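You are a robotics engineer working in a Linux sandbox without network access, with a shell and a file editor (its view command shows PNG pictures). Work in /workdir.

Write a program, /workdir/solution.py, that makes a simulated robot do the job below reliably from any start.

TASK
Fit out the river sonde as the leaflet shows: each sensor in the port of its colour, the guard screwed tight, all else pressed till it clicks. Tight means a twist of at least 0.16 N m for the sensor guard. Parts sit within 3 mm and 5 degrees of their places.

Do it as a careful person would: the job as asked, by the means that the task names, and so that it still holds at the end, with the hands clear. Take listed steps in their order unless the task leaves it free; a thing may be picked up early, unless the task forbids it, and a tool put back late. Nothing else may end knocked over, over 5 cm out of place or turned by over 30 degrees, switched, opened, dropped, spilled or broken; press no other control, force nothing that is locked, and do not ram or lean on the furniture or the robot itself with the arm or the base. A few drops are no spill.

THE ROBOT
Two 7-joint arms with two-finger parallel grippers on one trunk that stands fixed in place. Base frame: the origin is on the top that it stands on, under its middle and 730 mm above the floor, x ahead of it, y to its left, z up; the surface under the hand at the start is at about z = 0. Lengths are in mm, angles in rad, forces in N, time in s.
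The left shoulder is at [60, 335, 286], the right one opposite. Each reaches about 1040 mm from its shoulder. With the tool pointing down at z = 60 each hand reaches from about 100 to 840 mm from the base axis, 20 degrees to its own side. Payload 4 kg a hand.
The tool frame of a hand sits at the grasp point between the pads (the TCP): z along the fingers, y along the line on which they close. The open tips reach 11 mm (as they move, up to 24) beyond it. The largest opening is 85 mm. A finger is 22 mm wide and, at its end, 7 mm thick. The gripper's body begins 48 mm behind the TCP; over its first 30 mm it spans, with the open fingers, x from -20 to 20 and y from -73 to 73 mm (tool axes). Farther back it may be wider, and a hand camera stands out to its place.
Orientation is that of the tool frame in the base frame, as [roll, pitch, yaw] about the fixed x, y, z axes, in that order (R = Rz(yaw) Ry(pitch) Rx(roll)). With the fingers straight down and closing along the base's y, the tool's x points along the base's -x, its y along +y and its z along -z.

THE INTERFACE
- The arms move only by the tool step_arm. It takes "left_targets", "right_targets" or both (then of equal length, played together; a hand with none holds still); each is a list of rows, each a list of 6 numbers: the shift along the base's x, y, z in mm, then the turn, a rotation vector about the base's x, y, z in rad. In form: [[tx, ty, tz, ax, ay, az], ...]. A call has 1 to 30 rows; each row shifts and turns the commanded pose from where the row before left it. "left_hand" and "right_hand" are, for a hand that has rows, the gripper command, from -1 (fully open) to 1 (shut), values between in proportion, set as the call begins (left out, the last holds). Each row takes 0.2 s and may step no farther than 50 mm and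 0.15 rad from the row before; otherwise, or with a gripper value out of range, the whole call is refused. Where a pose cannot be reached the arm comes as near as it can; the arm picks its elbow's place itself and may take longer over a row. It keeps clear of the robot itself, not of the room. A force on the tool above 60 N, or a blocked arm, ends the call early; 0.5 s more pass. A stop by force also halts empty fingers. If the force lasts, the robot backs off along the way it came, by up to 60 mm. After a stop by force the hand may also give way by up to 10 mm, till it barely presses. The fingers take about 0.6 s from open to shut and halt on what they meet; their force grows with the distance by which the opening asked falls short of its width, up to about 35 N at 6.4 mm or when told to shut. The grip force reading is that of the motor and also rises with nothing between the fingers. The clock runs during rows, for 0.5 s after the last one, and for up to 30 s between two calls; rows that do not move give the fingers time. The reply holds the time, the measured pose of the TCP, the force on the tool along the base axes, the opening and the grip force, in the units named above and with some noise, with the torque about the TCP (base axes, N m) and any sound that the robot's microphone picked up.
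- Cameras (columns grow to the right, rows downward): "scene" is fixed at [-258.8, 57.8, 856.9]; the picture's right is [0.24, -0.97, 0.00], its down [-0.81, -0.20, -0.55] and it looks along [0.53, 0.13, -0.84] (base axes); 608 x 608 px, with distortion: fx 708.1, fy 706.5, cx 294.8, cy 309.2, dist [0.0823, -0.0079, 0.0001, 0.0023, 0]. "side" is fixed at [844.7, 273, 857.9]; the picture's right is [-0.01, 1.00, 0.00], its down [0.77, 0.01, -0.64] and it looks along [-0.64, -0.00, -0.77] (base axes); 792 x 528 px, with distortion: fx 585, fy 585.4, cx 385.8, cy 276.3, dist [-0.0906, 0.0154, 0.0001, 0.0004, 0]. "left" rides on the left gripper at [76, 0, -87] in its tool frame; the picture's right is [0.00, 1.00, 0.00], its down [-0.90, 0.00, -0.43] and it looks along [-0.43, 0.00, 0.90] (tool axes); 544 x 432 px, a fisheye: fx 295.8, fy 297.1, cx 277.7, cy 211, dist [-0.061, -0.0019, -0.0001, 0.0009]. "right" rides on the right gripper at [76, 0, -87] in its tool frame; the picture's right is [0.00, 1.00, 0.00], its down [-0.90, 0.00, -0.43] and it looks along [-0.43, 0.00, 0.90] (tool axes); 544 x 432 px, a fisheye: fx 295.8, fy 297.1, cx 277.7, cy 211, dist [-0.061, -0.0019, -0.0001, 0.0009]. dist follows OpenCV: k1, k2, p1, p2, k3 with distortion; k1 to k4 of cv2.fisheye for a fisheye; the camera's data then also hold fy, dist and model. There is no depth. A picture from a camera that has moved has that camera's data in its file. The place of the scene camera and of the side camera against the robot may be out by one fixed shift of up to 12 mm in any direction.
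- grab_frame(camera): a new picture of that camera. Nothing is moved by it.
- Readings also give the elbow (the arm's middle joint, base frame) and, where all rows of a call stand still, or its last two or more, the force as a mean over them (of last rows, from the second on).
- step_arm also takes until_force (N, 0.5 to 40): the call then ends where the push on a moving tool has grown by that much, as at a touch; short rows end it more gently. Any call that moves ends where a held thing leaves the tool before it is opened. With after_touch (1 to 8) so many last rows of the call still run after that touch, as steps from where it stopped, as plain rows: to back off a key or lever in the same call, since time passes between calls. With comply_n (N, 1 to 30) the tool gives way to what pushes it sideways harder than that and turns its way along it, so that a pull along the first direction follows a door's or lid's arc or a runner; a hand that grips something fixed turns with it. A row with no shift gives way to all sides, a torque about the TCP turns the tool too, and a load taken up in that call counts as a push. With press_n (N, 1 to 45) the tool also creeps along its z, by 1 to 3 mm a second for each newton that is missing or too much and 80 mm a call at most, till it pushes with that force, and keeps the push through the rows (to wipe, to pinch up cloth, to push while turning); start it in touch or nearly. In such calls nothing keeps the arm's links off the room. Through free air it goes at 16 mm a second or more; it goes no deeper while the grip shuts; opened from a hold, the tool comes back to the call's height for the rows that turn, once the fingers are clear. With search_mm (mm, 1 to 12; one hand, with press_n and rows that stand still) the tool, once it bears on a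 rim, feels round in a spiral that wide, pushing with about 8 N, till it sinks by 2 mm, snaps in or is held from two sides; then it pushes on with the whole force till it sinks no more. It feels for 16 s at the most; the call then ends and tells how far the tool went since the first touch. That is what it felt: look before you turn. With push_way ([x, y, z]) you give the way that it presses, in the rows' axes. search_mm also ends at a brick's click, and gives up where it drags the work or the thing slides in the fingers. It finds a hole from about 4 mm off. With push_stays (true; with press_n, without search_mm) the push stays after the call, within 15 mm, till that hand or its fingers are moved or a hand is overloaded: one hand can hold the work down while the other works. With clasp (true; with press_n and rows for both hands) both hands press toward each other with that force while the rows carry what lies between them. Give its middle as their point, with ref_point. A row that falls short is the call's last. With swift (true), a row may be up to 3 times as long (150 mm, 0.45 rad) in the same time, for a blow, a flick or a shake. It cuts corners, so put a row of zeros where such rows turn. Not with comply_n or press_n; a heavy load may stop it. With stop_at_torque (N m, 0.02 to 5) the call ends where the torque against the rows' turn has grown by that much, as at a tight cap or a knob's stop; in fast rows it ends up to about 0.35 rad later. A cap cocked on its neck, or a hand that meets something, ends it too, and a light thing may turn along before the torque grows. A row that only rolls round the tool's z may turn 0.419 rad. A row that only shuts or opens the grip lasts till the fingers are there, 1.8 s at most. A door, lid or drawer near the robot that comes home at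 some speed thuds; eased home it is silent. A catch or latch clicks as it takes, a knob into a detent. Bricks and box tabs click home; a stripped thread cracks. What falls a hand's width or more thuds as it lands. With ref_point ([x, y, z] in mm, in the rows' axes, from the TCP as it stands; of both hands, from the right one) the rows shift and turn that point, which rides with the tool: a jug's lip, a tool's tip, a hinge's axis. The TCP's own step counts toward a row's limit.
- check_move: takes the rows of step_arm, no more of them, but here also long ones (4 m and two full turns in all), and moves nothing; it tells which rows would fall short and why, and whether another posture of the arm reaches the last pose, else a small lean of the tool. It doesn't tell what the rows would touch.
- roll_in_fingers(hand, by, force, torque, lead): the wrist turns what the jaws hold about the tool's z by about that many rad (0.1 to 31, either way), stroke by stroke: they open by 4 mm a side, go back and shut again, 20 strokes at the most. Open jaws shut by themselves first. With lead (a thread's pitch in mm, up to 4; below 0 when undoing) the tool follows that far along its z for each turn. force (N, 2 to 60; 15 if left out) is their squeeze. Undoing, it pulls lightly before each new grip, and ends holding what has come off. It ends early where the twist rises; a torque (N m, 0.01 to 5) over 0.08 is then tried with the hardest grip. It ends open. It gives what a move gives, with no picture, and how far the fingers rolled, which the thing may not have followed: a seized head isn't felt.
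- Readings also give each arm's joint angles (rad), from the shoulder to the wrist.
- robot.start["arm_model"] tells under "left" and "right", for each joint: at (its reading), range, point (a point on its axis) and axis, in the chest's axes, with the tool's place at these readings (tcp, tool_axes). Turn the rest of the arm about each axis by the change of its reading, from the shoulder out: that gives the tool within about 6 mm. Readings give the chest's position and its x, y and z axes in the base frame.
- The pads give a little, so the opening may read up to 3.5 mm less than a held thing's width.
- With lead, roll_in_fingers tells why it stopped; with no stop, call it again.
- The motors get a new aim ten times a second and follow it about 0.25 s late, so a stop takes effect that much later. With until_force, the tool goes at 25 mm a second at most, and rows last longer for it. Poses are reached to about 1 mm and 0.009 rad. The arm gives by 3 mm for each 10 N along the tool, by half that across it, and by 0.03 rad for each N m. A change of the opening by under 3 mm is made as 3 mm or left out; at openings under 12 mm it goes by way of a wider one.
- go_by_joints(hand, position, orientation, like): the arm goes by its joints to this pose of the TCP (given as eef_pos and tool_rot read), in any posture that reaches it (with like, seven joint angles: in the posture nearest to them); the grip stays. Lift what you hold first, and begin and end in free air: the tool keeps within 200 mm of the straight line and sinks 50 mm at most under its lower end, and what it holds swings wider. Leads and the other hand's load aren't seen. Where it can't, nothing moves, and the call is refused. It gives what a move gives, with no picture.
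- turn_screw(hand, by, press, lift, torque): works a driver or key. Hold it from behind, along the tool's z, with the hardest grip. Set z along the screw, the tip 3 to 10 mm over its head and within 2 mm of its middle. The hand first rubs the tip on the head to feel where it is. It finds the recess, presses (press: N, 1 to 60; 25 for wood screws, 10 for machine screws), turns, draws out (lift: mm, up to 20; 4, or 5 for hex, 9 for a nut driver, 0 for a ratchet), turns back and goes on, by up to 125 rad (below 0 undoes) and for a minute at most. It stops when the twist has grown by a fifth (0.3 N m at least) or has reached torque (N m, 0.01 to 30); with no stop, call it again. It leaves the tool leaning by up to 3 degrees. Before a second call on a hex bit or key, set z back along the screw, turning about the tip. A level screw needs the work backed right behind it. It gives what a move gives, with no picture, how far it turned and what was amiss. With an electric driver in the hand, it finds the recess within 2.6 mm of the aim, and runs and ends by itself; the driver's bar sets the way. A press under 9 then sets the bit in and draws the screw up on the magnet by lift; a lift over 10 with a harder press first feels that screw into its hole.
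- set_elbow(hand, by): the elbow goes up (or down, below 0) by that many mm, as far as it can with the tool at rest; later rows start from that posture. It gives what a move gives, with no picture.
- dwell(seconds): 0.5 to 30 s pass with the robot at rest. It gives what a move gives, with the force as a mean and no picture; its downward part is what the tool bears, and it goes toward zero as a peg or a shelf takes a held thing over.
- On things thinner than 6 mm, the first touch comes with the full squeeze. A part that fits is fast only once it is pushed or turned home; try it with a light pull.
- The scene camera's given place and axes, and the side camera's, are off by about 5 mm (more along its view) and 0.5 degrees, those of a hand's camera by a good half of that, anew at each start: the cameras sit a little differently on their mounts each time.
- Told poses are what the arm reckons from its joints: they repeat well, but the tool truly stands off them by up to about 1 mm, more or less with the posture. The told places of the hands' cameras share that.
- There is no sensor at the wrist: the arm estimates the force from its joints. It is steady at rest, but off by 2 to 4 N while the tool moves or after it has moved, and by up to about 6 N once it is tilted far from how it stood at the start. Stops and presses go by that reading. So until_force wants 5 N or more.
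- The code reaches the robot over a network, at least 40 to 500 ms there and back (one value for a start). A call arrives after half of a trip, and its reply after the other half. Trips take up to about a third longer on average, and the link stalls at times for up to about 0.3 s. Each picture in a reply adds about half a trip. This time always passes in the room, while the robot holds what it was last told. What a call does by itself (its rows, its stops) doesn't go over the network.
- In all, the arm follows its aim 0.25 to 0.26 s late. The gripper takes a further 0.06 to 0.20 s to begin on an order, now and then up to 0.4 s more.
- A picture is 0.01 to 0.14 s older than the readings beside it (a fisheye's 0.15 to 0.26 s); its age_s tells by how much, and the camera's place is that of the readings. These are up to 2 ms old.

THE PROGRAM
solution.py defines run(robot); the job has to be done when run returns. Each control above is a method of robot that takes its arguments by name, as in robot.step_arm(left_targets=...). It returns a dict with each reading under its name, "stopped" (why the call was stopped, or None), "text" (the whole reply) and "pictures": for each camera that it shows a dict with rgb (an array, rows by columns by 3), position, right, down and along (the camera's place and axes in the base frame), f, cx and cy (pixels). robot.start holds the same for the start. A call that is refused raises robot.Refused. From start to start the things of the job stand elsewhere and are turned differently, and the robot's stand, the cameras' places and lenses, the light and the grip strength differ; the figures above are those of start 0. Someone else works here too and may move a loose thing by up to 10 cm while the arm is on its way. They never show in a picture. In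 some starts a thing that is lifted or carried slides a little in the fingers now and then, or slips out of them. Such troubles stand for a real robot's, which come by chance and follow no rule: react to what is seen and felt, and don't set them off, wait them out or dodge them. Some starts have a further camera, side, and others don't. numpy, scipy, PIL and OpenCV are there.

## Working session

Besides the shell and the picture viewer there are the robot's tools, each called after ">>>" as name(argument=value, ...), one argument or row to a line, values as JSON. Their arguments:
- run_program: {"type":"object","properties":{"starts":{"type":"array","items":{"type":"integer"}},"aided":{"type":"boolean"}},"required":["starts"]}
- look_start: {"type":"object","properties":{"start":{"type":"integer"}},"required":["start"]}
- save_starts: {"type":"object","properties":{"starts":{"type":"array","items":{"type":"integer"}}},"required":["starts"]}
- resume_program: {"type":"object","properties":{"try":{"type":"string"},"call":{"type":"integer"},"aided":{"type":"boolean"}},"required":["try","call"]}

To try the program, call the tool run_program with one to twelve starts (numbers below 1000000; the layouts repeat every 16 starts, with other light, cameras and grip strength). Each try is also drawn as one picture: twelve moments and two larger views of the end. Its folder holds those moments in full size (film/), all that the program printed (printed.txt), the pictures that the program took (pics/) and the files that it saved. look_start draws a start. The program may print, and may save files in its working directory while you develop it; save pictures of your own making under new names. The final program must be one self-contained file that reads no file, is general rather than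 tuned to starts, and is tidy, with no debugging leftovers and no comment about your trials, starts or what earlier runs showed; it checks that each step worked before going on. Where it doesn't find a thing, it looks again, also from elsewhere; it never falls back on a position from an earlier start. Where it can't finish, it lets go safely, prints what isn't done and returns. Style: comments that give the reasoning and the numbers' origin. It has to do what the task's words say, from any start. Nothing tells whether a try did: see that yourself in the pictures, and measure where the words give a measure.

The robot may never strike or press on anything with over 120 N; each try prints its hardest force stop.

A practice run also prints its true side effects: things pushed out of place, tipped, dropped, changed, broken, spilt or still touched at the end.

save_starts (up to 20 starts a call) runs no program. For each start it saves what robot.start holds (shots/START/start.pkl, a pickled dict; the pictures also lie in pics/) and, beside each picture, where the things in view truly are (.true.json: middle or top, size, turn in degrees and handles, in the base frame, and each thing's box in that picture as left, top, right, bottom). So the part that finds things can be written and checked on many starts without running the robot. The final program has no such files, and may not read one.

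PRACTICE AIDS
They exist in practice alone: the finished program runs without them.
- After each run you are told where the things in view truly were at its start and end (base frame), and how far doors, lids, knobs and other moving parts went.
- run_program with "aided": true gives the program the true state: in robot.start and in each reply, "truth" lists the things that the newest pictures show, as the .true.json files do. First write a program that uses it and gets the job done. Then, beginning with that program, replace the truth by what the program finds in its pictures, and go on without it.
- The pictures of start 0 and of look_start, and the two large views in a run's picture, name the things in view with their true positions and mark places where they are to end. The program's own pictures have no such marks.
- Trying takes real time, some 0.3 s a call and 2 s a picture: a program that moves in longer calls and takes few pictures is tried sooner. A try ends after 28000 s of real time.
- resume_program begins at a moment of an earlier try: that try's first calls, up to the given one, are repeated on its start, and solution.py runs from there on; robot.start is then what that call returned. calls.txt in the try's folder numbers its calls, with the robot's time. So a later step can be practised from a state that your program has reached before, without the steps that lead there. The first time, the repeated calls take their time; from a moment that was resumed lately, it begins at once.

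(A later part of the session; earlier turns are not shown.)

View /workdir/dev/o.png

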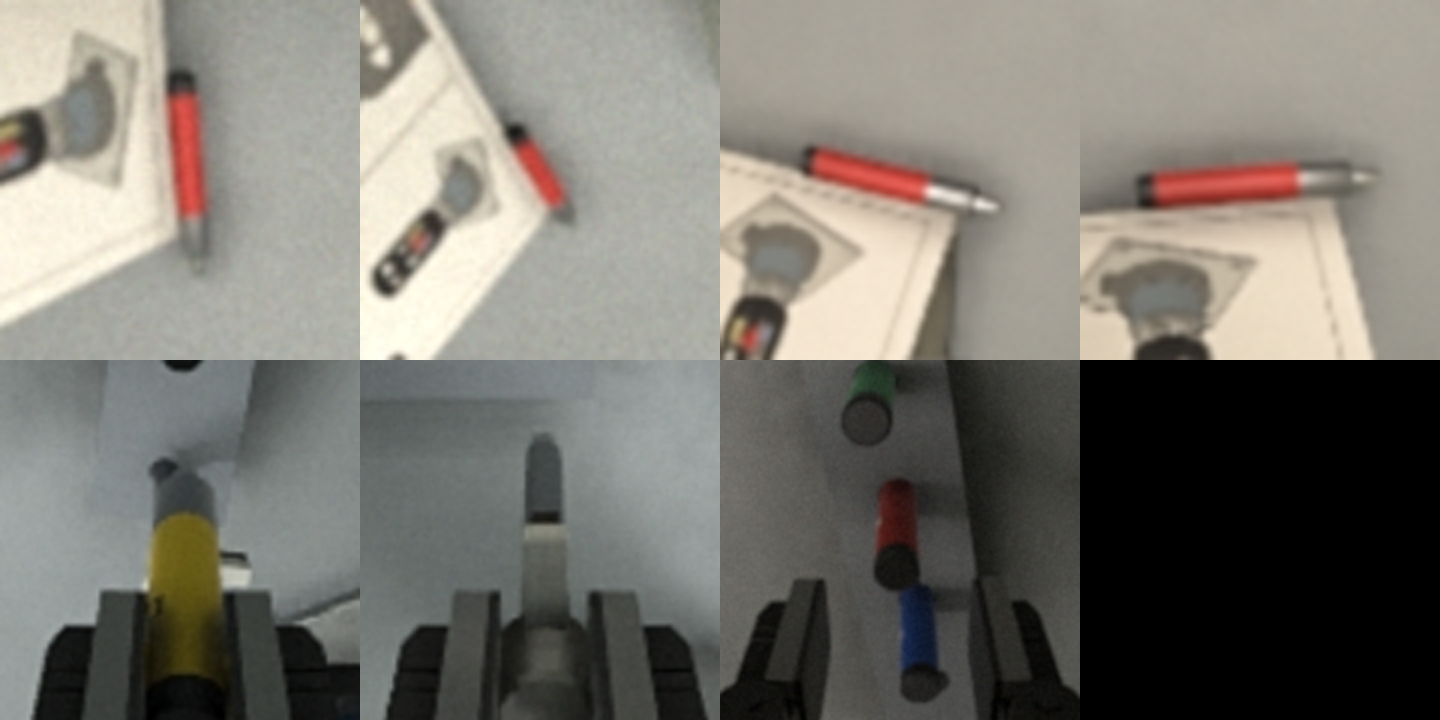

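```bash
cd /workdir; ls; ls src dev; wc -l src/*.py; cat src/10_geo.py src/20_view.py
```

```text
__pycache__
dev
pics
runs
shots
solution.py
src
start0
dev:
am1.py
base.py
build.sh
cam0.py
eps.py
exp.py
fake.py
fit0.py
gdata.pkl
gdata.py
k2.py
kin.py
kin0.py
kin1.py
kin1000.txt
lay.py
layouts.pkl
leaf.png
lib0.py
logs.py
o.png
off.py
parts.png
replay.py
sc0.png
sc1.png
sc2.png
sc3.png
sub.py
summ.py
t1.py
t10.py
t11.py
t12.py
t13.py
t14.py
t15.py
t16.py
t17.py
t18.py
t19.py
t2.py
t20.py
t21.py
t22.py
t3.py
t4.py
t5.py
t6.py
t7.py
t8.py
t9.py
tail.py
versions

src:
10_geo.py
20_view.py
30_find.py
40_arm.py
50_job.py
  107 src/10_geo.py
  210 src/20_view.py
  201 src/30_find.py
  381 src/40_arm.py
  510 src/50_job.py
 1409 total

import itertools
from collections import namedtuple

import cv2
import numpy as np
from scipy.ndimage import gaussian_filter1d
from scipy.optimize import least_squares
from scipy.spatial.distance import cdist
from scipy.spatial.transform import Rotation

# --------------------------------------------------------------------------
# Sizes in mm, measured on the parts with the hand cameras and by touch. The
# bench top is z = 0.
# --------------------------------------------------------------------------
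COLOURS = ("yellow", "red", "blue", "green")   # leaflet, steps 2 and 3
FACE_Z = 83.0             # the sonde's face, which carries the ports
PORT_R = 15.56            # from the sonde's axis to a coloured port: they form a 22 mm square
RING_R, RING_Z = 7.0, 84.0   # outer radius and top of a port's coloured ring
PORT_DEPTH = 10.0         # a pin's tip sinks this far when it is home
HOLDER_Z = 37.0           # top of the holder
HOLDER_FLOOR = 7.0        # bottom of its holes
HOLDER_PITCH = 40.0
SENSOR_LEN, SENSOR_R = 80.0, 6.0
SLEEVE = (28.8, 74.9)     # the coloured sleeve, from the pin's tip; the black cap follows
WIPER_LEN, HUB_R = 102.0, 7.0
BRUSH_LOW, BRUSH_TOP, BRUSH_REACH, BRUSH_WIDTH = 87.0, 91.0, 21.0, 6.0    # the arm that carries its brush
WIPER_SAG = 0.023         # rad: the brush's weight tips the wiper that way as far as its hole allows
GUARD_LEN, GUARD_R = 122.0, 29.0
THREAD_BAND, TOP_BAND = 30.0, 24.0   # the guard's closed ends: the longer one is threaded
GUARD_REST_Z = 74.0       # its foot when it lies on the start of the thread
GUARD_HOME_Z = 68.0       # and on the sonde's shoulder, three turns later
THREAD_PITCH = 2.0
SINKER_R, SINKER_H, SPIGOT_H, CHAMFER = 29.0, 25.0, 7.5, 4.0
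LEAFLET_W, LEAFLET_H, LEAFLET_LEAN, LEAFLET_DEPTH = 420.0, 265.0, 0.5, 193.0

# The trunk: a foot, a plate on it and a pole that leans back; (end, end, radius).
TRUNK = (((0, 0, 0), (0, 0, 60), 50), ((-75, 0, 100), (45, 0, 100), 38),
         ((0, 0, 105), (-225, 0, 1000), 28))

UP = np.array([0.0, 0.0, 1.0])
DEG = np.pi / 180


class Trouble(Exception):
    """A step went wrong in a way that a fresh look and another try may mend."""


def unit(v):
    v = np.asarray(v, float)
    return v / np.maximum(np.linalg.norm(v, axis=-1, keepdims=True), 1e-9)


def wrap(angle):
    return (angle + np.pi) % (2 * np.pi) - np.pi


def level(angle):
    """The level unit vector(s) at this bearing."""
    return np.stack([np.cos(angle), np.sin(angle), 0 * np.asarray(angle, float)], -1)


def bearing(v):
    return np.arctan2(v[1], v[0])


def at_height(p, z):
    return np.array([p[0], p[1], z], float)


def spin(vectors):
    """Rotation matrices of rotation vectors, in any batch shape."""
    v = np.asarray(vectors, float)
    return Rotation.from_rotvec(v.reshape(-1, 3)).as_matrix().reshape(v.shape + (3,))


def turn_between(a, b):
    """The rotation vector(s), in base axes, from orientation a to b."""
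    m = b @ np.swapaxes(a, -1, -2)
    return Rotation.from_matrix(m.reshape(-1, 3, 3)).as_rotvec().reshape(m.shape[:-1])


def tool_axes(heading, lean=0.0):
    """Fingers down and closing level; the camera looks toward `heading`, and
    the fingers lean that way by `lean` (at 90 degrees the camera is beneath)."""
    return spin(UP * heading) @ spin([0, -lean, 0]) @ np.diag([-1.0, 1.0, -1.0])


def in_hand(tool, pose):
    """A pose (place, axes) as seen in the tool's axes."""
    return tool[1].T @ (pose[0] - tool[0]), tool[1].T @ pose[1]


def in_room(tool, hold):
    return tool[0] + tool[1] @ hold[0], tool[1] @ hold[1]


def across(axis):
    """Two unit vectors square to the axis and to each other."""
    a = unit(np.cross(axis, UP if abs(axis[2]) < 0.9 else [1.0, 0, 0]))
    return a, np.cross(axis, a)


def to_segment(points, a, b):
    a, d = np.asarray(a, float), np.subtract(b, a, dtype=float)
    t = np.clip((points - a) @ d / max(d @ d, 1e-9), 0, 1)
    return np.linalg.norm(points - a - t[..., None] * d, axis=-1)


# --------------------------------------------------------------------------
# Pictures. Only the hand cameras are used: they can be taken to wherever a
# thing is, and their errors are those of the arm that has to reach it.
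# --------------------------------------------------------------------------
CAMERA = np.array([76.0, 0.0, -87.0])     # in tool axes
# Half of the open gripper's outline, with a margin, in focal lengths from the picture's middle.
GRIPPER_OUTLINE = np.array([[0, 0.52], [0.21, 0.52], [0.34, 0.46], [0.28, 0.3], [0.28, 0.1], [0.43, 0.1],
                            [0.57, 0.27], [0.74, 0.29], [1.0, 0.55], [1.0, 0.8], [0, 0.8]])
# Where the four colours lie on the colour wheel once the bench is balanced to grey.
HUES = {"red": 0 * DEG, "yellow": 45 * DEG, "green": 136 * DEG, "blue": -134 * DEG}
WHEEL = np.array([[2, -1, -1] / np.sqrt(6), [0, 1, -1] / np.sqrt(2)])


# Features: each takes pixels in units of the bench's colour.
def light(rgb):
    return rgb.mean(-1)


def dark(rgb):
    """1 for black plastic, 0 for the bench even in shadow (over 0.7 of its usual light)."""
    return np.clip((0.72 - light(rgb)) / 0.3, 0, 1)


def cream(rgb):
    """Paper and the wiper's head are lighter and yellower than anything grey."""
    return np.log(light(rgb) + 0.05) + 3 * (rgb[..., 0] - rgb[..., 2]) / (light(rgb) + 0.15)


def tinted(colour):
    """Linear in the pixel, so that a blurred edge stays where it is."""
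    way = level(HUES[colour])[:2] @ WHEEL
    return lambda rgb: rgb @ way


def coloured(colour):
    """1 for this colour, 0 for grey and for hues over 34 degrees away."""
    def feature(rgb):
        along, aside = (rgb @ (level(HUES[colour] + k * np.pi / 2)[:2] @ WHEEL) for k in (0, 1))
        return np.clip((along - 1.5 * np.abs(aside)) / (light(rgb) + 0.15) / 0.35, 0, 1)
    return feature


# What makes an edge: a feature, its least fall per pixel, and whether a rise will do as well.
Edge = namedtuple("Edge", "feature least either_way", defaults=[False])


class View:
    """A hand camera's picture, and the way between places and pixels."""

    def __init__(self, picture, arm):
        # The picture's own place wanders by a millimetre against the tool's, so
        # the camera is taken to ride rigidly on the tool as that is read.
        self.arm, self.tool = arm, arm.pose
        self.told_place, self.told_axes = in_room(self.tool, arm.camera)
        self.f = np.array([picture["f"], picture["fy"]])
        self.middle = np.array([picture["cx"], picture["cy"]])
        self.dist = picture["dist"]
        rgb = np.asarray(picture["rgb"], np.float32)
        self.clear = np.zeros(rgb.shape[:2], np.uint8)
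        cv2.circle(self.clear, tuple(self.middle.astype(int).tolist()), int(0.96 * self.f[0]), 1, -1)
        for side in (1, -1):
            cv2.fillPoly(self.clear, [(GRIPPER_OUTLINE * [side, 1] * self.f + self.middle).astype(np.int32)], 0)
        self.rgb = rgb / np.maximum(np.median(rgb[self.clear > 0], axis=0), 1)

    @property
    def place(self):
        return self.told_place + self.told_axes @ self.arm.mount[:3]

    def pixels(self, points):
        q = (np.asarray(points, float) - self.place) @ (self.told_axes @ spin(self.arm.mount[3:]))
        r = np.hypot(q[..., 0], q[..., 1]) + 1e-9
        angle = np.minimum(np.arctan2(r, q[..., 2]), 1.6)
        radius = angle * np.polyval(list(self.dist[::-1]) + [1], angle ** 2)
        return q[..., :2] * (radius / r)[..., None] * self.f + self.middle

    def at(self, pixels):
        """The colours at rows and columns of pixels, and whether each is in the clear."""
        u, v = np.moveaxis(pixels.astype(np.float32), -1, 0)
        return (cv2.remap(self.rgb, u, v, cv2.INTER_LINEAR, borderMode=cv2.BORDER_REPLICATE),
                cv2.remap(self.clear, u, v, cv2.INTER_NEAREST) > 0)

    def hide(self, points):
        """Strikes the convex body with these points on its outline off the picture."""
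        pixels = self.pixels(points).reshape(-1, 2)
        pixels = pixels[np.linalg.norm((pixels - self.middle) / self.f, axis=1) < 1.25]
        if len(pixels) > 2:
            cv2.fillConvexPoly(self.clear, cv2.convexHull(pixels.astype(np.int32)), 0)

    def hide_ball(self, centre, radius):
        self.hide(circle(centre, unit(centre - self.place), radius, 12)[0])

    def edges(self, edge, points, outward, reach):
        """Searches up to `reach` pixels across an outline for the steepest fall of a
        feature: the pixels found, the ways searched and where there was an edge."""
        start = self.pixels(points)
        way = unit(self.pixels(points + 0.2 * outward) - start)
        steps = np.arange(-reach - 2, reach + 2.01, 0.25)
        line, beside = start[:, None] + steps[:, None] * way[:, None], way[:, None, ::-1] * [1, -1]
        profile = edge.feature(np.mean([self.at(line + k * beside)[0] for k in (-1, 0, 1)], axis=0))
        fall = -4 * gaussian_filter1d(profile, 3, axis=1, order=1, mode="nearest")
        fall = np.abs(fall) if edge.either_way else fall
        rows, k = np.arange(len(start)), 8 + fall[:, 8:-8].argmax(1)
        before, peak, after = fall[rows, k - 1], fall[rows, k], fall[rows, k + 1]
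        shift = steps[k] + 0.25 * np.clip(0.5 * (before - after) / np.minimum(before - 2 * peak + after, -1e-9), -1, 1)
        inside = ((start > 3) & (start < np.array(self.clear.shape[::-1]) - 4)).all(1)
        return start + shift[:, None] * way, way, inside & (peak > edge.least) & (peak >= np.maximum(before, after))


# Outlines: points, and at each a way that leads out of the region.
def circle(centre, axis, radius, n=36):
    a, b = across(axis)
    angles = np.linspace(0, 2 * np.pi, n, endpoint=False)[:, None]
    radial = np.cos(angles) * a + np.sin(angles) * b
    return centre + radius * radial, radial


def facing(eye, base, axis, radius, share):
    """Ways out from a cylinder's axis to the side that the eye sees; a share of 1 or -1 gives its edges."""
    to_eye = eye - base - ((eye - base) @ axis) * axis
    angles = np.arccos(min(radius / np.linalg.norm(to_eye), 0.99)) * np.asarray(share, float)[:, None]
    return np.cos(angles) * unit(to_eye) + np.sin(angles) * np.cross(axis, unit(to_eye))


def flanks(eye, base, axis, radius, low, high, n=14):
    radial = np.repeat(facing(eye, base, axis, radius, [-1, 1]), n, axis=0)
    return base + np.tile(np.linspace(low, high, n), 2)[:, None] * axis + radius * radial, radial


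def arc(eye, base, axis, radius, height, outward, n=11, far=False):
    """The near (or far) half of a cylinder's rim; the region ends there along outward * axis."""
    radial = facing(eye, base, axis, radius, np.linspace(-0.7, 0.7, n)) * (-1 if far else 1)
    return base + height * axis + radius * radial, np.tile(outward * axis, (n, 1))


def line(a, b, outward, n=8):
    return np.linspace(a, b, n), np.tile(outward, (n, 1))


def fit(outlines, spread, reaches=(6, 3, 2), start=None):
    """Moves a model's outlines onto the edges in the pictures. outlines(x) lists
    (view, edge, points, ways out); x is expected to be zero, give or take
    `spread`. Returns x and the share of the outlines that lies on an edge."""
    spread = np.asarray(spread, float)
    x = np.zeros(len(spread)) if start is None else np.asarray(start, float)
    for reach in reaches:
        found = [view.edges(*outline, reach) for view, *outline in outlines(x)]
        pixels, ways, sharp = (np.concatenate(column) for column in zip(*found))

        def gaps(x):
            model = np.vstack([view.pixels(points) for view, _, points, _ in outlines(x)])
            return ((model - pixels) * ways).sum(1)

        def costs(x):
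            # Neighbouring points share their errors, so each counts as good to a
            # pixel only, and one that has found some other edge counts for little.
            gap = gaps(x)[sharp]
            return np.r_[gap / (1 + (gap / (0.3 * reach)) ** 2) ** 0.35, x / spread]

        x = least_squares(costs, x, x_scale=spread, max_nfev=12).x
    return x, np.mean(sharp & (np.abs(gaps(x)) < 1))


class Area:
    """A grid over the bench, on which the views vote for a thing's place."""

    def __init__(self, views, middle=(320, 60), reach=(420, 560), margin=0, cell=2.0):
        """A thing's middle is sought within `reach`; the grid goes on by `margin` for the rest of it."""
        self.views, self.cell = views, cell
        x, y = np.meshgrid(*(np.arange(-r - margin, r + margin, cell) for r in np.broadcast_to(reach, 2)))
        self.points = np.stack([x + middle[0], y + middle[1], 0 * x], -1)
        self.free = (np.abs(np.stack([x, y], -1)) <= reach).all(-1)
        self.seen = {}

    def layer(self, feature, z):
        """A feature at this height, averaged over the views. Only what truly is at that
        height coincides in all of them; a lone witness among several counts for less."""
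        if z not in self.seen:
            self.seen[z] = [view.at(view.pixels(self.points + z * UP)) for view in self.views]
        total = sum((feature(rgb).T * clear.T).T for rgb, clear in self.seen[z])
        count = sum(clear.astype(np.float32) for _, clear in self.seen[z])
        return (total.T / np.maximum(count, min(len(self.views), 1.5)).T).T.astype(np.float32)

    def match(self, stencils, angles=(0.0,), blur=2.0):
        """The score, place and angle at which the stencils gather the most.
        Each is a layer, followed by pairs of points and their weight in all."""
        best = (-np.inf, None, None)
        for angle in angles:
            score = 0
            for layer, *parts in stencils:
                points = np.vstack([points for points, _ in parts])
                weights = np.concatenate([np.ones(len(points)) * weight / len(points) for points, weight in parts])
                cells = np.round(points @ spin(UP * angle).T / self.cell).astype(int)
                half = np.abs(cells).max(0)
                kernel = np.zeros((2 * half[1] + 1, 2 * half[0] + 1), np.float32)
                np.add.at(kernel, (cells[:, 1] + half[1], cells[:, 0] + half[0]), weights)
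                score = score + cv2.filter2D(layer, -1, kernel, borderType=cv2.BORDER_CONSTANT)
            score = np.where(self.free, cv2.GaussianBlur(score, (0, 0), blur / self.cell), -1)
            k = np.unravel_index(score.argmax(), score.shape)
            best = max(best, (float(score[k]), self.points[k], angle), key=lambda b: b[0])
        return best


def patch(xs, ys):
    return np.array([(x, y, 0.0) for x in xs for y in ys])


def ring(radius, n=12):
    return circle(np.zeros(3), UP, radius, n)[0]
```

```bash
cd /workdir; cat src/30_find.py
```

```text
# --------------------------------------------------------------------------
# Finding things. A part's pose is (base, axes): the base is the middle of the
# end that goes on first, z runs from there along the part, and the wiper's x
# is the way its brush points. A search gives a score, 1 at the very best, and
# a rough pose; a fit makes that exact.
# --------------------------------------------------------------------------
# The ports as the leaflet shows them from above, by their bearing from the way the brush points.
PORT_BEARINGS = {"red": 45 * DEG, "blue": 135 * DEG, "green": -135 * DEG, "yellow": -45 * DEG}
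ORIGIN = np.zeros(3)


def port(sonde, name):
    middle, angle = sonde
    return middle + (PORT_R * level(angle + PORT_BEARINGS[name]) if name in COLOURS else 0)


def lying(angle):
    """The axes of a part that lies on the bench with its top toward this bearing and its x down."""
    return spin(UP * angle) @ spin([0, np.pi / 2, 0])


def slot(holder, k):
    """The holder has four holes for sensors and then a narrower one for the wiper."""
    middle, angle = holder
    return at_height(middle + (k - 2) * HOLDER_PITCH * level(angle), HOLDER_FLOOR)


def search_leaflet(area, facing_angle):
    """By its outline: paper within, none before its lower edge or past its slanted sides."""
    def paper(z):
        return np.clip(area.layer(cream, z), -0.1, 0.45)

    along, half = np.arange(-200, 201, 4), LEAFLET_W / 2
    stencils = [(paper(2.0), (patch([4, 8], along), 1.2), (patch([-6, -10], along), -1.2))]
    for z in (20.0, 60.0, 100.0, 140.0):
        stencils.append((paper(z), (patch([LEAFLET_LEAN * z], [6 - half, half - 6]), 0.25),
                         (patch([LEAFLET_LEAN * z], [-10 - half, half + 10]), -0.25)))
    score, foot, angle = area.match(stencils, facing_angle + np.arange(-44, 45, 2) * DEG, blur=3)
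    return score, (foot, level(angle))


def search_sonde(area):
    stencils = [(area.layer(coloured(c), RING_Z), (port((ORIGIN, 0.0), c) + ring(RING_R - 2), 0.25)) for c in COLOURS]
    score, middle, angle = area.match(stencils, np.arange(-180, 180, 10) * DEG)
    return score, (middle + RING_Z * UP, angle)


def sleeve_layer(area, colour):
    return np.mean([area.layer(coloured(colour), HOLDER_FLOOR + s) for s in (40.0, 54.0, 68.0)], axis=0)


def search_holder(area, filled):
    """By its five holes. A sensor shows a sleeve from the side and a black cap from
    above, the wiper a cream head, and an empty hole is a black dot."""
    sleeves = np.max([sleeve_layer(area, colour) for colour in COLOURS], axis=0)
    caps, holes = area.layer(dark, HOLDER_FLOOR + SENSOR_LEN), area.layer(dark, HOLDER_Z)
    head = np.clip(area.layer(cream, HOLDER_FLOOR + WIPER_LEN), -0.2, 0.6)
    stencils = []
    for layer, slots, within, around in ((sleeves, [k for k in range(4) if filled[k]], 0.2, -0.1),
                                         (caps, [k for k in range(4) if filled[k]], 0.12, -0.12),
                                         (head, [4] if filled[4] else [], 0.2, -0.2),
                                         (holes, [k for k in range(5) if not filled[k]], 0.2, -0.2)):
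        centres = [at_height(slot((ORIGIN, 0.0), k), 0) for k in slots]
        if centres:
            stencils.append((layer, *[(c + ring(2.5), within) for c in centres],
                             *[(c + ring(12), around) for c in centres]))
    score, middle, angle = area.match(stencils, np.arange(-180, 180, 4) * DEG)
    return score, (middle, angle)


def sort_sensors(area, holder):
    """Which colour stands in which of the holder's holes."""
    near = [np.linalg.norm((area.points - slot(holder, k))[..., :2], axis=-1) < 8 for k in range(4)]
    votes = {colour: [layer[cells].mean() for cells in near]
             for colour in COLOURS for layer in [sleeve_layer(area, colour)]}
    return list(max(itertools.permutations(COLOURS), key=lambda order: sum(votes[c][k] for k, c in enumerate(order))))


def search_sensor(area, colour):
    sleeve, cap = sleeve_layer(area, colour), area.layer(dark, HOLDER_FLOOR + SENSOR_LEN)
    score, place, _ = area.match([(sleeve, (ring(4), 0.7)), (cap, (ring(4), 0.3), (ring(9), -0.3))], blur=1)
    return score, (place + HOLDER_FLOOR * UP, np.eye(3))


def search_wiper(area):
    """A cream disc with a cream arm, and grey beside them."""
    hub, brush = (np.clip(area.layer(cream, HOLDER_FLOOR + s), -0.2, 0.7) for s in (WIPER_LEN, BRUSH_TOP))
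    stencils = [(hub, (ring(4.5), 0.7), (ring(10), -0.7)),
                (brush, (patch(range(10, 21), [-1, 1]), 0.5), (patch(range(10, 21), [-6, 6]), -0.5))]
    score, place, angle = area.match(stencils, np.arange(-180, 180, 6) * DEG, blur=1)
    axes = spin(UP * angle) @ spin([0, WIPER_SAG, 0])
    return score, (place + (HOLDER_FLOOR + WIPER_LEN) * UP - WIPER_LEN * axes[:, 2], axes)


def search_guard(area):
    """Lying on the bench: a black oblong with light all round. Its ends are told apart later."""
    along, aside = np.arange(-56, 57, 4), np.arange(-24, 25, 4)
    stencil = (area.layer(dark, GUARD_R), (patch(along, aside), 1), (patch(along, [-39, -35, 35, 39]), -0.8),
               (patch([-80, -74, 74, 80], aside), -0.4))
    score, middle, angle = area.match([stencil], np.arange(0, 180, 6) * DEG)
    return score, (middle + GUARD_R * UP - GUARD_LEN / 2 * level(angle), lying(angle))


def search_sinker(area):
    """Steel is lighter than the bench from one side and darker from another, so
    only the direction of its edges is used: square to the radius, all round."""
    def edge_way(rgb):
        dy, dx = np.gradient(cv2.GaussianBlur(np.log(light(rgb) + 0.05), (0, 0), 0.8))
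        return np.stack([dx * dx - dy * dy, 2 * dx * dy], -1) / (dx * dx + dy * dy + 0.012 ** 2)[..., None]

    ways, rim = area.layer(edge_way, SINKER_H), ring(SINKER_R - 2, 72)
    double = level(2 * bearing(rim.T))
    score, middle, _ = area.match([(ways[..., k].copy(), (rim, double[:, k])) for k in (0, 1)], blur=1.5)
    return score, (middle, np.eye(3))


def outlines_of(name, view, pose, free):
    """The edges that a part shows to a view; `free` is false while its pin is in a hole."""
    base, (front, side, axis) = pose[0], pose[1].T

    def rod(radius):
        return view.place, base, axis, radius

    if name in COLOURS:
        sleeve, low = Edge(tinted(name), 0.015), SLEEVE[0] if free else HOLDER_Z - HOLDER_FLOOR + 4
        lines = [(sleeve, flanks(*rod(SENSOR_R), low + 2, SLEEVE[1] - 2)), (sleeve, arc(*rod(SENSOR_R), SLEEVE[1], 1))]
        lines += [(sleeve, arc(*rod(SENSOR_R), low, -1))] * free
    elif name == "wiper":
        end = base + BRUSH_LOW * axis + BRUSH_REACH * front
        lines = [(Edge(light, 0.03, True), arc(*rod(HUB_R - 0.5), WIPER_LEN, 1, far=True)),
                 (Edge(light, 0.05), line(end - 2 * side, end + 2 * side, front))]
        for way in (side, -side):
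            # Where a side of the brush's arm shows, the outline is its lower edge.
            shows = (view.place - base) @ way > BRUSH_WIDTH / 2
            corner = end + BRUSH_WIDTH / 2 * way + (0 if shows else BRUSH_TOP - BRUSH_LOW) * axis
            lines.append((Edge(light, 0.02, True), line(corner - 8 * front, corner, way, 10)))
    elif name == "guard":
        black, along = Edge(lambda rgb: -light(rgb), 0.04), (view.place - base) @ axis
        foot = [flanks(*rod(GUARD_R), 3, TOP_BAND - 3, 8), arc(*rod(GUARD_R), 0, -1, 15, far=along < 0)]
        top = [flanks(*rod(GUARD_R), GUARD_LEN - TOP_BAND + 3, GUARD_LEN - 3, 8),
               arc(*rod(GUARD_R), GUARD_LEN, 1, 15, far=along > GUARD_LEN)]
        # In the hand, the end away from the camera is behind the gripper.
        lines = [(black, outline) for outline in (foot + top if not free else foot if along < GUARD_LEN / 2 else top)]
    else:
        steel = Edge(light, 0.008, True)
        lines = [(steel, circle(base + SINKER_H * axis, axis, SINKER_R - CHAMFER, 48)),
                 (steel, arc(*rod(SINKER_R), SPIGOT_H, -1, 15))]
    return [(view, edge, *outline) for edge, outline in lines]


def brush_turn(view, pose):
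    """How far the wiper has spun from this pose. Its shaft has edges like those of
    the brush's arm, so the arm is sought by its yellow tint, which holds in shadow."""
    def tint(ys, angle):
        points = (patch(np.arange(12, BRUSH_REACH, 0.5), ys) + BRUSH_TOP * UP) @ (pose[1] @ spin(UP * angle)).T
        rgb = view.at(view.pixels(pose[0] + points[None]))[0]
        return np.mean((light(rgb) - rgb[..., 2]) / (light(rgb) + 0.1))

    return max(np.arange(-40, 41) * DEG, key=lambda a: tint(np.linspace(-2.5, 2.5, 7), a) - tint([-4.5, -3.5, 3.5, 4.5], a))


def fit_part(name, views, pose, pivot, axes, spread, free, reaches=(8, 4, 2), start=None):
    """Fits a pose that may shift along the given axes and turn round them at the pivot."""
    def moved(x):
        turn = spin(axes @ x[3:])
        return pivot + axes @ x[:3] + turn @ (pose[0] - pivot), turn @ pose[1]

    x, share = fit(lambda x: [o for view in views for o in outlines_of(name, view, moved(x), free)],
                   spread, reaches, start)
    return share, moved(x), x


def calibrate(arm, views, sonde):
    """Finds the camera's error on its mount together with the sonde's place, from
    the ports' rings as seen from several sides. Returns the share that fits."""
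    def outlines(x):
        arm.mount, arm.sonde = x[:6], (sonde[0] + x[6:9], sonde[1] + x[9])
        return [(view, Edge(tinted(c), 0.02), *circle(port(arm.sonde, c), UP, RING_R + x[10], 16))
                for view in views for c in COLOURS]

    # The mount is said to be off by about 3 mm and 0.3 degrees; the face's height is known.
    x, share = fit(outlines, [3, 3, 4] + [0.3 * DEG] * 3 + [10, 10, 0.3, 10 * DEG, 0.3], (12, 6, 3, 2))
    outlines(x)
    return share


def right_way_round(views, pose):
    """The guard's pose with the longer band at its base, told by where its windows
    end, and how much better that fits than the other way round."""
    base, axis, evidence = pose[0], pose[1][:, 2], 0.0
    for view in views:
        radial = facing(view.place, base, axis, GUARD_R, np.linspace(-0.75, 0.75, 41))
        for s, sign in ((THREAD_BAND, 1), (GUARD_LEN - TOP_BAND, 1), (TOP_BAND, -1), (GUARD_LEN - THREAD_BAND, -1)):
            across_edge = base + GUARD_R * radial[:, None] + (s + np.array([-2, -1, 1, 2]))[:, None] * axis
            tone = np.log(light(view.at(view.pixels(across_edge))[0]) + 0.1)
            evidence += sign * np.abs(gaussian_filter1d(tone @ [-1, -1, 1, 1], 1.0)).mean() / (2 * len(views))
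    if evidence < 0:
        pose = base + GUARD_LEN * axis, pose[1] @ np.diag([1.0, -1, -1])
    return abs(evidence), pose
```

```bash
cd /workdir; cat src/40_arm.py
```

```text
# --------------------------------------------------------------------------
# Arms. The robot keeps clear of itself but not of the room, and it picks the
# elbow's place by taking the smallest joint step for each row. So each route
# is played through on a model first.
# --------------------------------------------------------------------------
class Chain:
    """One arm's kinematics, for whole batches of poses at a time."""

    def __init__(self, start, side):
        model = start["arm_model"][side]
        origin, axes = np.array(start["chest position"]), np.array(start["chest axes"])
        self.reading = np.array(model["at"])
        self.low, self.high = np.array(model["range"]).T
        self.points = np.array(model["point"]) @ axes + origin
        self.axes = unit(np.array(model["axis"]) @ axes)
        self.tcp = np.array(model["tcp"]) @ axes + origin
        self.tool = Rotation.from_matrix((np.array(model["tool_axes"]) @ axes).T).as_matrix()
        # With all joints at zero the arm stands straight up, its axes along z and y in turn.
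        tcp, self.upright, joints, along = self.forward(np.zeros(7))
        self.signs = np.sign(along.sum(1))
        self.shoulder = at_height(joints[0], joints[1, 2])
        self.links = np.diff([joints[1, 2], joints[3, 2], joints[5, 2], tcp[2]])

    def forward(self, q):
        """The TCP, the tool's axes, and a point and the axis of each joint."""
        q = np.asarray(q, float)
        turns = spin(self.axes * (q - self.reading)[..., None])
        R, t = np.broadcast_to(np.eye(3), q.shape[:-1] + (3, 3)), np.zeros(q.shape[:-1] + (3,))
        joints, along = [], []
        for i in range(7):
            joints.append(R @ self.points[i] + t)
            along.append(R @ self.axes[i])
            R = R @ turns[..., i, :, :]
            t = joints[-1] - R @ self.points[i]
        return R @ self.tcp + t, R @ self.tool, np.stack(joints, -2), np.stack(along, -2)

    def toward(self, q, p, R):
        """The smallest joint step toward a pose nearby, and how far off (mm) q was."""
        tcp, tool, joints, along = self.forward(q)
        J = np.concatenate([np.cross(along, tcp[..., None, :] - joints) / 1000, along], -1)
        gap = np.concatenate([(p - tcp) / 1000, turn_between(tool, R)], -1)
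        step = J @ np.linalg.solve(np.swapaxes(J, -1, -2) @ J + 1e-5 * np.eye(6), gap[..., None])
        return q + np.clip(step[..., 0], -0.5, 0.5), 1000 * np.linalg.norm(gap, axis=-1)

    def posture(self, p, R, swivel=0.0):
        """Joint angles for a pose, with the elbow `swivel` off its highest place
        (NaN if out of reach): a shoulder-elbow-wrist triangle, then polished."""
        upper, fore, hand = self.links
        wrist = p - hand * R[..., 2] - self.shoulder
        span, n = np.linalg.norm(wrist, axis=-1, keepdims=True), unit(wrist)
        cos = np.clip((upper ** 2 + span ** 2 - fore ** 2) / (2 * upper * span), -0.999, 0.999)
        aside, swivel = unit(np.cross(UP, n)), np.asarray(swivel)[..., None]
        u = n * cos + np.sqrt(1 - cos ** 2) * (np.cross(n, aside) * np.cos(swivel) + aside * np.sin(swivel))
        v = unit(wrist - upper * u)
        hinge = unit(np.cross(u, v))

        def zyz(m):
            return np.stack([np.arctan2(m[..., 1, 2], m[..., 0, 2]), np.arccos(np.clip(m[..., 2, 2], -1, 1)),
                             np.arctan2(m[..., 2, 1], -m[..., 2, 0])], -1)

        def untwisted(angles, k):
            flipped = wrap(angles * [1, -1, 1] + [np.pi, 0, np.pi])
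            return np.where(np.abs(angles[..., k:k + 1]) > 0.75 * np.pi, flipped, angles)

        first = untwisted(zyz(np.stack([np.cross(hinge, u), hinge, u], -1)), 2)
        last = untwisted(zyz(np.stack([np.cross(hinge, v), hinge, v], -2) @ R @ self.upright.T), 0)
        bend = np.arccos(np.clip((u * v).sum(-1, keepdims=True), -1, 1))
        q = np.concatenate([first, bend, last], -1) * self.signs
        for _ in range(4):
            q, off = self.toward(q, p, R)
        return np.where(off[..., None] < 1, q, np.nan)

    def follow(self, q, p, R):
        """The postures that the robot will take along a dense row of poses."""
        postures = []
        for k in range(len(p)):
            for _ in range(2):
                q, off = self.toward(q, p[k], R[k])
            if off > 10:
                return None
            postures.append(q)
        return np.array(postures)

    def slack(self, q):
        """How far the joint nearest its end still is from it."""
        return np.minimum(q - self.low, self.high - q).min(-1)


# Balls (x, y, z, radius; tool axes) that cover the hand behind the fingers:
# palm, finger links, camera and the wrist's housing.
HAND_BALLS = np.array([[0, 0, -80, 40], [0, 0, -125, 52], [0, 48, -52, 26], [0, -48, -52, 26],
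                       [83, 0, -97, 23], [55, 25, -160, 26], [55, -25, -160, 26]], float)
OPEN_FINGERS = np.array([[0, 52, -2, 15], [0, -52, -2, 15]], float)
STILL = [[0.0] * 6]


def dense(poses, mm=25.0, rad=0.1):
    """Poses at small steps along straight moves through the given ones."""
    ps, Rs = [poses[0][0]], [poses[0][1]]
    for (p0, R0), (p1, R1) in zip(poses, poses[1:]):
        turn = turn_between(R0, R1)
        n = int(max(np.linalg.norm(p1 - p0) / mm, np.linalg.norm(turn) / rad) + 0.999)
        for k in range(1, n + 1):
            ps.append(p0 + (p1 - p0) * k / n)
            Rs.append(spin(turn * k / n) @ R0)
    return np.array(ps), np.array(Rs)


def rows_along(p, R):
    return np.hstack([np.diff(p, axis=0), turn_between(R[:-1], R[1:])]).tolist()


class Room:
    """What the arms have to keep clear of."""

    def __init__(self):
        self.things = {}      # name: (end, end, radius, top), an upright body round a line on the bench
        self.leaflet = None   # middle of its lower edge, and the level way into it
        self.bench = None     # the sonde's place, and the level way to the back wall

    def distance(self, points, ignore=()):
        d = [points[..., 2]]
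        d += [to_segment(points, a, b) - r for a, b, r in TRUNK]
        for name, (a, b, radius, top) in self.things.items():
            if name not in ignore:
                aside, over = to_segment(points[..., :2], a[:2], b[:2]) - radius, points[..., 2] - top
                d.append(np.where((aside > 0) & (over > 0), np.hypot(aside, over), np.maximum(aside, over)))
        if self.leaflet is not None:
            foot, inward = self.leaflet
            deep, aside = (points - foot) @ inward, (points - foot) @ np.cross(UP, inward)
            d.append(np.max([(LEAFLET_LEAN * points[..., 2] - deep) / np.hypot(1, LEAFLET_LEAN),
                             points[..., 2] - LEAFLET_H, deep - LEAFLET_DEPTH,
                             np.abs(aside) - LEAFLET_W / 2 - 15], axis=0))
        if self.bench is not None:
            # The sonde is screwed square to the bench, near its middle: the walls
            # stand over 350 mm behind it and over 590 mm to either side.
            middle, inward = self.bench
            d.append(350 - (points - middle) @ inward)
            d.append(590 - np.abs((points - middle) @ np.cross(UP, inward)))
        return np.min(d, axis=0)


class Arm:
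    """One arm: its readings, its moves and the routes that are safe for it."""

    def __init__(self, robot, side, room, readings):
        self.robot, self.side, self.room, self.readings = robot, side, room, readings
        self.chain = Chain(robot.start, side)
        self.other = None
        self.load = OPEN_FINGERS         # balls round the fingers and what they hold
        told = robot.start["pictures"][side]
        axes = Rotation.from_matrix(np.array([told[k] for k in ("right", "down", "along")]).T).as_matrix()
        self.camera = in_hand(self.pose, (told["position"], axes))
        self.mount = np.zeros(6)         # the camera's error on its mount: shift and turn, in its own axes
        self.sonde = None                # the sonde as this arm reckons its place
        self.parked = False
        self.clicked = False             # whether a click was heard since this was last cleared
        self.aim = self.pose             # the commanded pose, from which rows count

    @property
    def pose(self):
        return (np.array(self.readings[self.side + "_eef_pos"]),
                Rotation.from_euler("xyz", self.readings[self.side + "_tool_rot"]).as_matrix())

    @property
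    def q(self):
        return np.array(self.readings[self.side + "_joint angles"])

    @property
    def opening(self):
        return self.readings[self.side + "_opening"]

    def call(self, name, **arguments):
        reply = getattr(self.robot, name)(**arguments)
        self.readings.update(reply)
        self.clicked |= any(word in str(reply.get("heard")) for word in ("snap", "click"))
        return reply

    def step(self, rows, opening=None, **options):
        """Plays rows, 30 to a call, and keeps track of the commanded pose."""
        if opening is not None:
            options[self.side + "_hand"] = float(np.clip(1 - 2 * opening / 85, -1, 1))
        for k in range(0, len(rows), 30):
            part = [[float(x) for x in row] for row in rows[k:k + 30]]
            reply = self.call("step_arm", **{self.side + "_targets": part}, **options)
            p, R = self.aim
            for row in part:
                p, R = p + row[:3], spin(row[3:]) @ R
            # Poses are reached to about 1 mm and 0.009 rad; more means that a
            # stop, a press or a limit has moved the commanded pose.
            short = np.linalg.norm(self.pose[0] - p) > 2.5 or np.linalg.norm(turn_between(R, self.pose[1])) > 0.025
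            self.aim = self.pose if short or reply["stopped"] or "press_n" in options else (p, R)
            if reply["stopped"] or "out of reach" in reply["text"]:
                break
        return reply

    def move(self, p, R=None, mm=40.0, **options):
        """A straight move in rows of `mm`."""
        rows = rows_along(*dense([self.aim, (p, self.aim[1] if R is None else R)], mm, 0.12))
        return self.step(rows or STILL, **options)

    def creep(self, p, force=8.0, mm=5.0):
        """A slow straight move that ends at a touch; says whether there was one.
        A stop comes 0.25 s late and the arm gives 0.3 mm/N, so 1.5 mm rows overshoot by 6 N."""
        return bool(self.move(p, mm=mm, until_force=force)["stopped"])

    def settle(self, p, R=None):
        """Takes out what the arm is short of a pose close by, as its readings tell.
        About 0.3 mm of that is new with every move, so later gaps count for less."""
        R = self.aim[1] if R is None else R
        for share in (1.0, 0.6, 0.4):
            gap = np.r_[p - self.pose[0], turn_between(self.pose[1], R)]
            if np.linalg.norm(gap[:2]) < 0.45 and abs(gap[2]) < 0.8 and np.linalg.norm(gap[3:]) < 0.005:
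                return
            n = int(max(np.linalg.norm(gap[:3]) / 10, np.linalg.norm(gap[3:]) / 0.1)) + 1
            self.step([share * gap / n] * n + STILL)

    def grip(self, opening):
        """Opens or shuts the fingers and gives them their 0.6 s."""
        self.step(STILL * 3, opening=opening)
        return self.opening

    def look(self):
        """A picture is up to 0.26 s old and the arm lags as much, so it rests first."""
        self.step(STILL)
        return View(self.robot.grab_frame(camera=self.side)["pictures"][self.side], self)

    def balls(self, q, load):
        """Centres and radii of balls that cover the arm in these postures."""
        tcp, tool, joints, _ = self.chain.forward(q)
        shoulder, elbow, wrist = (joints[..., k, None, :] for k in (1, 3, 5))
        share = np.linspace(0, 1, 6)[1:, None]
        hand = np.vstack([HAND_BALLS, load])
        centres = [shoulder + share[1:] * (elbow - shoulder), elbow + share * (wrist - elbow),
                   wrist + share[:2] * 1.1 * (tcp[..., None, :] - wrist),
                   tcp[..., None, :] + hand[:, :3] @ np.swapaxes(tool, -1, -2)]
        return np.concatenate(centres, -2), np.r_[[50.0] * 4, [46.0] * 7, hand[:, 3]]

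    def clearance(self, q, load, ignore=(), other_q=None):
        """The least gap between the arm and the room, the shoulders' columns and the other arm."""
        centres, radii = self.balls(q, load)
        gap = self.room.distance(centres, ignore)
        for arm in (self, self.other):
            column = to_segment(centres, at_height(arm.chain.shoulder, 0), arm.chain.shoulder) - 50
            gap = np.minimum(gap, column)
        theirs, sizes = self.other.balls(self.other.q if other_q is None else other_q, OPEN_FINGERS)
        gap = np.minimum(gap, (cdist(centres.reshape(-1, 3), theirs) - sizes - 25).min(-1).reshape(gap.shape))
        return (gap - radii).min(-1)

    def rest(self):
        """The posture to wait in: upright over its own foot, so that the other arm can
        pass beneath the hand, which is turned inward if a wall is near."""
        inward = -np.sign(self.chain.shoulder[1]) * self.chain.signs[0]
        for turn in (0.0, 0.3, 0.6):
            posture = np.array([inward * turn, -0.25, 0, 0.6, 0, 1.85, np.clip(self.q[6], -2.4, 2.4)])
            centres, radii = self.balls(posture, OPEN_FINGERS)
            if (self.room.distance(centres) - radii).min() > 28:
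                break
        return posture

    def rate(self, options, load=np.zeros((0, 4)), ignore=()):
        """For each option, a list of poses to go through: how awkward it is for
        this arm (inf: impossible), and the best posture for its first pose."""
        p = np.array([[pose[0] for pose in option] for option in options])
        R = np.array([[pose[1] for pose in option] for option in options])
        costs, firsts, waiting = [], [], self.other.rest()
        for swivel in (0.0, 0.45, -0.45):
            q = self.chain.posture(p, R, swivel)
            reached = ~np.isnan(q).any(-1)
            q = np.nan_to_num(q)
            slack, gap = self.chain.slack(q), self.clearance(q, load, ignore, waiting)
            cost = (4 * np.clip(0.35 - slack, 0, None) + np.clip(50 - gap, 0, None) / 30
                    + 2 * np.clip(0.6 - q[..., 3], 0, None)             # a stretched elbow
                    + np.clip(0.35 - np.abs(q[..., 5]), 0, None))       # a straight wrist
            possible = reached & (slack > 0.05) & (gap > 6) & (q[..., 3] > 0.3)
            smooth = (np.abs(np.diff(q, axis=1)).max(-1) < 1.2).all(-1)
            costs.append(np.where(possible.all(-1) & smooth, cost.max(-1) + abs(swivel), np.inf))
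            firsts.append(q[:, 0])
        best = np.argmin(costs, axis=0)
        return np.min(costs, axis=0), np.array(firsts)[best, np.arange(len(options))]

    def route(self, goal, posture, then):
        """Dense poses to the goal, or None. They follow an even turn of all joints,
        which keeps these off their ends, and are raised as far as the room demands."""
        even = np.linspace(self.q, posture, int(np.abs(posture - self.q).max() / 0.15) + 2)
        p, R, _, _ = self.chain.forward(even)
        share = np.linspace(0, 1, len(p))[:, None]
        p = p + (1 - share) * (self.aim[0] - p[0]) + share * (goal[0] - p[-1])
        R[0], R[-1] = self.aim[1], goal[1]
        ends, best = self.clearance(even[[0, -1]], self.load), (-np.inf, None)
        for floor in (0, 190, 225, 260, 300, 340, 385, 430):
            raised = [(at_height(a, max(a[2], floor)), b) for a, b in zip(p, R)]
            path = dense([self.aim] + raised + [goal])
            postures = self.chain.follow(self.q, *path)
            if postures is None or self.chain.slack(postures).min() < min(0.03, self.chain.slack(self.q) - 0.005):
                continue
            # 25 mm of room is wanted, but less has to do near an end that has less.
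            wanted, gap = np.full(len(postures), 25.0), self.clearance(postures, self.load)
            for end, pose in zip(ends, (self.aim, goal)):
                wanted = np.minimum(wanted, end - 3 + 0.1 * np.linalg.norm((path[0] - pose[0])[:, :2], axis=1))
            onward = self.chain.follow(postures[-1], *dense([goal] + then))
            if onward is None or self.chain.slack(onward).min() < 0.03 or (gap < np.minimum(wanted, 6)).any():
                continue
            if (gap >= wanted).all():
                return path
            best = max(best, ((gap - wanted).min(), path), key=lambda b: b[0])
        return best[1]

    def robot_agrees(self, path, then):
        """Asks the robot, which knows its own body best, about a route."""
        keep = np.unique(np.linspace(0, len(path[0]) - 1, 30 - len(then)).round().astype(int))
        p = np.array(list(path[0][keep]) + [pose[0] for pose in then])
        R = np.array(list(path[1][keep]) + [pose[1] for pose in then])
        try:
            return len(p) < 2 or "every row is in reach" in self.robot.check_move(
                **{self.side + "_targets": rows_along(p, R)})["text"]
        except self.robot.Refused:      # too long to be asked about in one go
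            return True

    def by_joints(self, posture):
        """Goes by the joints if that way is free; it also puts the elbow back up."""
        even = np.linspace(self.q, posture, 40)
        gap = self.clearance(even, self.load)
        if gap.min() < min(25, gap[0] - 3, gap[-1] - 3):
            return False
        p, R, _, _ = self.chain.forward(posture)
        try:
            reply = self.call("go_by_joints", hand=self.side, position=p.tolist(), like=posture.tolist(),
                              orientation=Rotation.from_matrix(R).as_euler("xyz").tolist())
        except self.robot.Refused:
            return False
        self.aim = self.pose
        return not reply["stopped"]

    def travel(self, poses, posture, opening=None):
        """Goes to the first pose so that straight moves through the others can follow."""
        goal, then = poses[0], list(poses[1:])
        path = self.route(goal, posture, then)
        if path is None:
            here = self.chain.posture(*self.pose)
            drifted = np.abs(here - self.q).max() > 0.25 and self.chain.slack(here) > 0.03
            if drifted and self.by_joints(here):
                path = self.route(goal, posture, then)
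        if path is None and self.by_joints(posture):
            path = self.route(goal, posture, then)
        if path is None or not self.robot_agrees(path, then):
            return False
        self.parked = False
        reply = self.step(rows_along(*thinned(*path)) + STILL, opening=opening)
        if reply["stopped"]:
            raise Trouble("the %s arm met something on its way" % self.side)
        return np.linalg.norm(self.pose[0] - goal[0]) < 4

    def go_to_best(self, options, extra=0.0, opening=None, **rating):
        """Travels to the handiest option that works and returns its index."""
        cost, postures = self.rate(options, **rating)
        cost = cost + extra + 0.1 * np.abs(postures - self.q).max(-1)
        for k in np.argsort(cost)[:6]:
            if np.isfinite(cost[k]) and self.travel(options[k], postures[k], opening):
                return k
        raise Trouble("the %s arm finds no way there" % self.side)

    def park(self):
        posture = self.rest()
        if not self.parked and not self.travel([self.chain.forward(posture)[:2]], posture):
            raise Trouble("the %s arm can't get out of the way" % self.side)
        self.parked = True


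def thinned(p, R):
    """Drops poses from a dense route as long as a row stays under 45 mm and 0.14 rad."""
    keep = [0]
    for k in range(1, len(p) - 1):
        step = p[k + 1] - p[keep[-1]]
        corner = to_segment(p[k], p[keep[-1]], p[k + 1]) > 2
        if corner or np.linalg.norm(step) > 45 or np.linalg.norm(turn_between(R[keep[-1]], R[k + 1])) > 0.14:
            keep.append(k)
    keep.append(len(p) - 1)
    return p[keep], R[keep]
```

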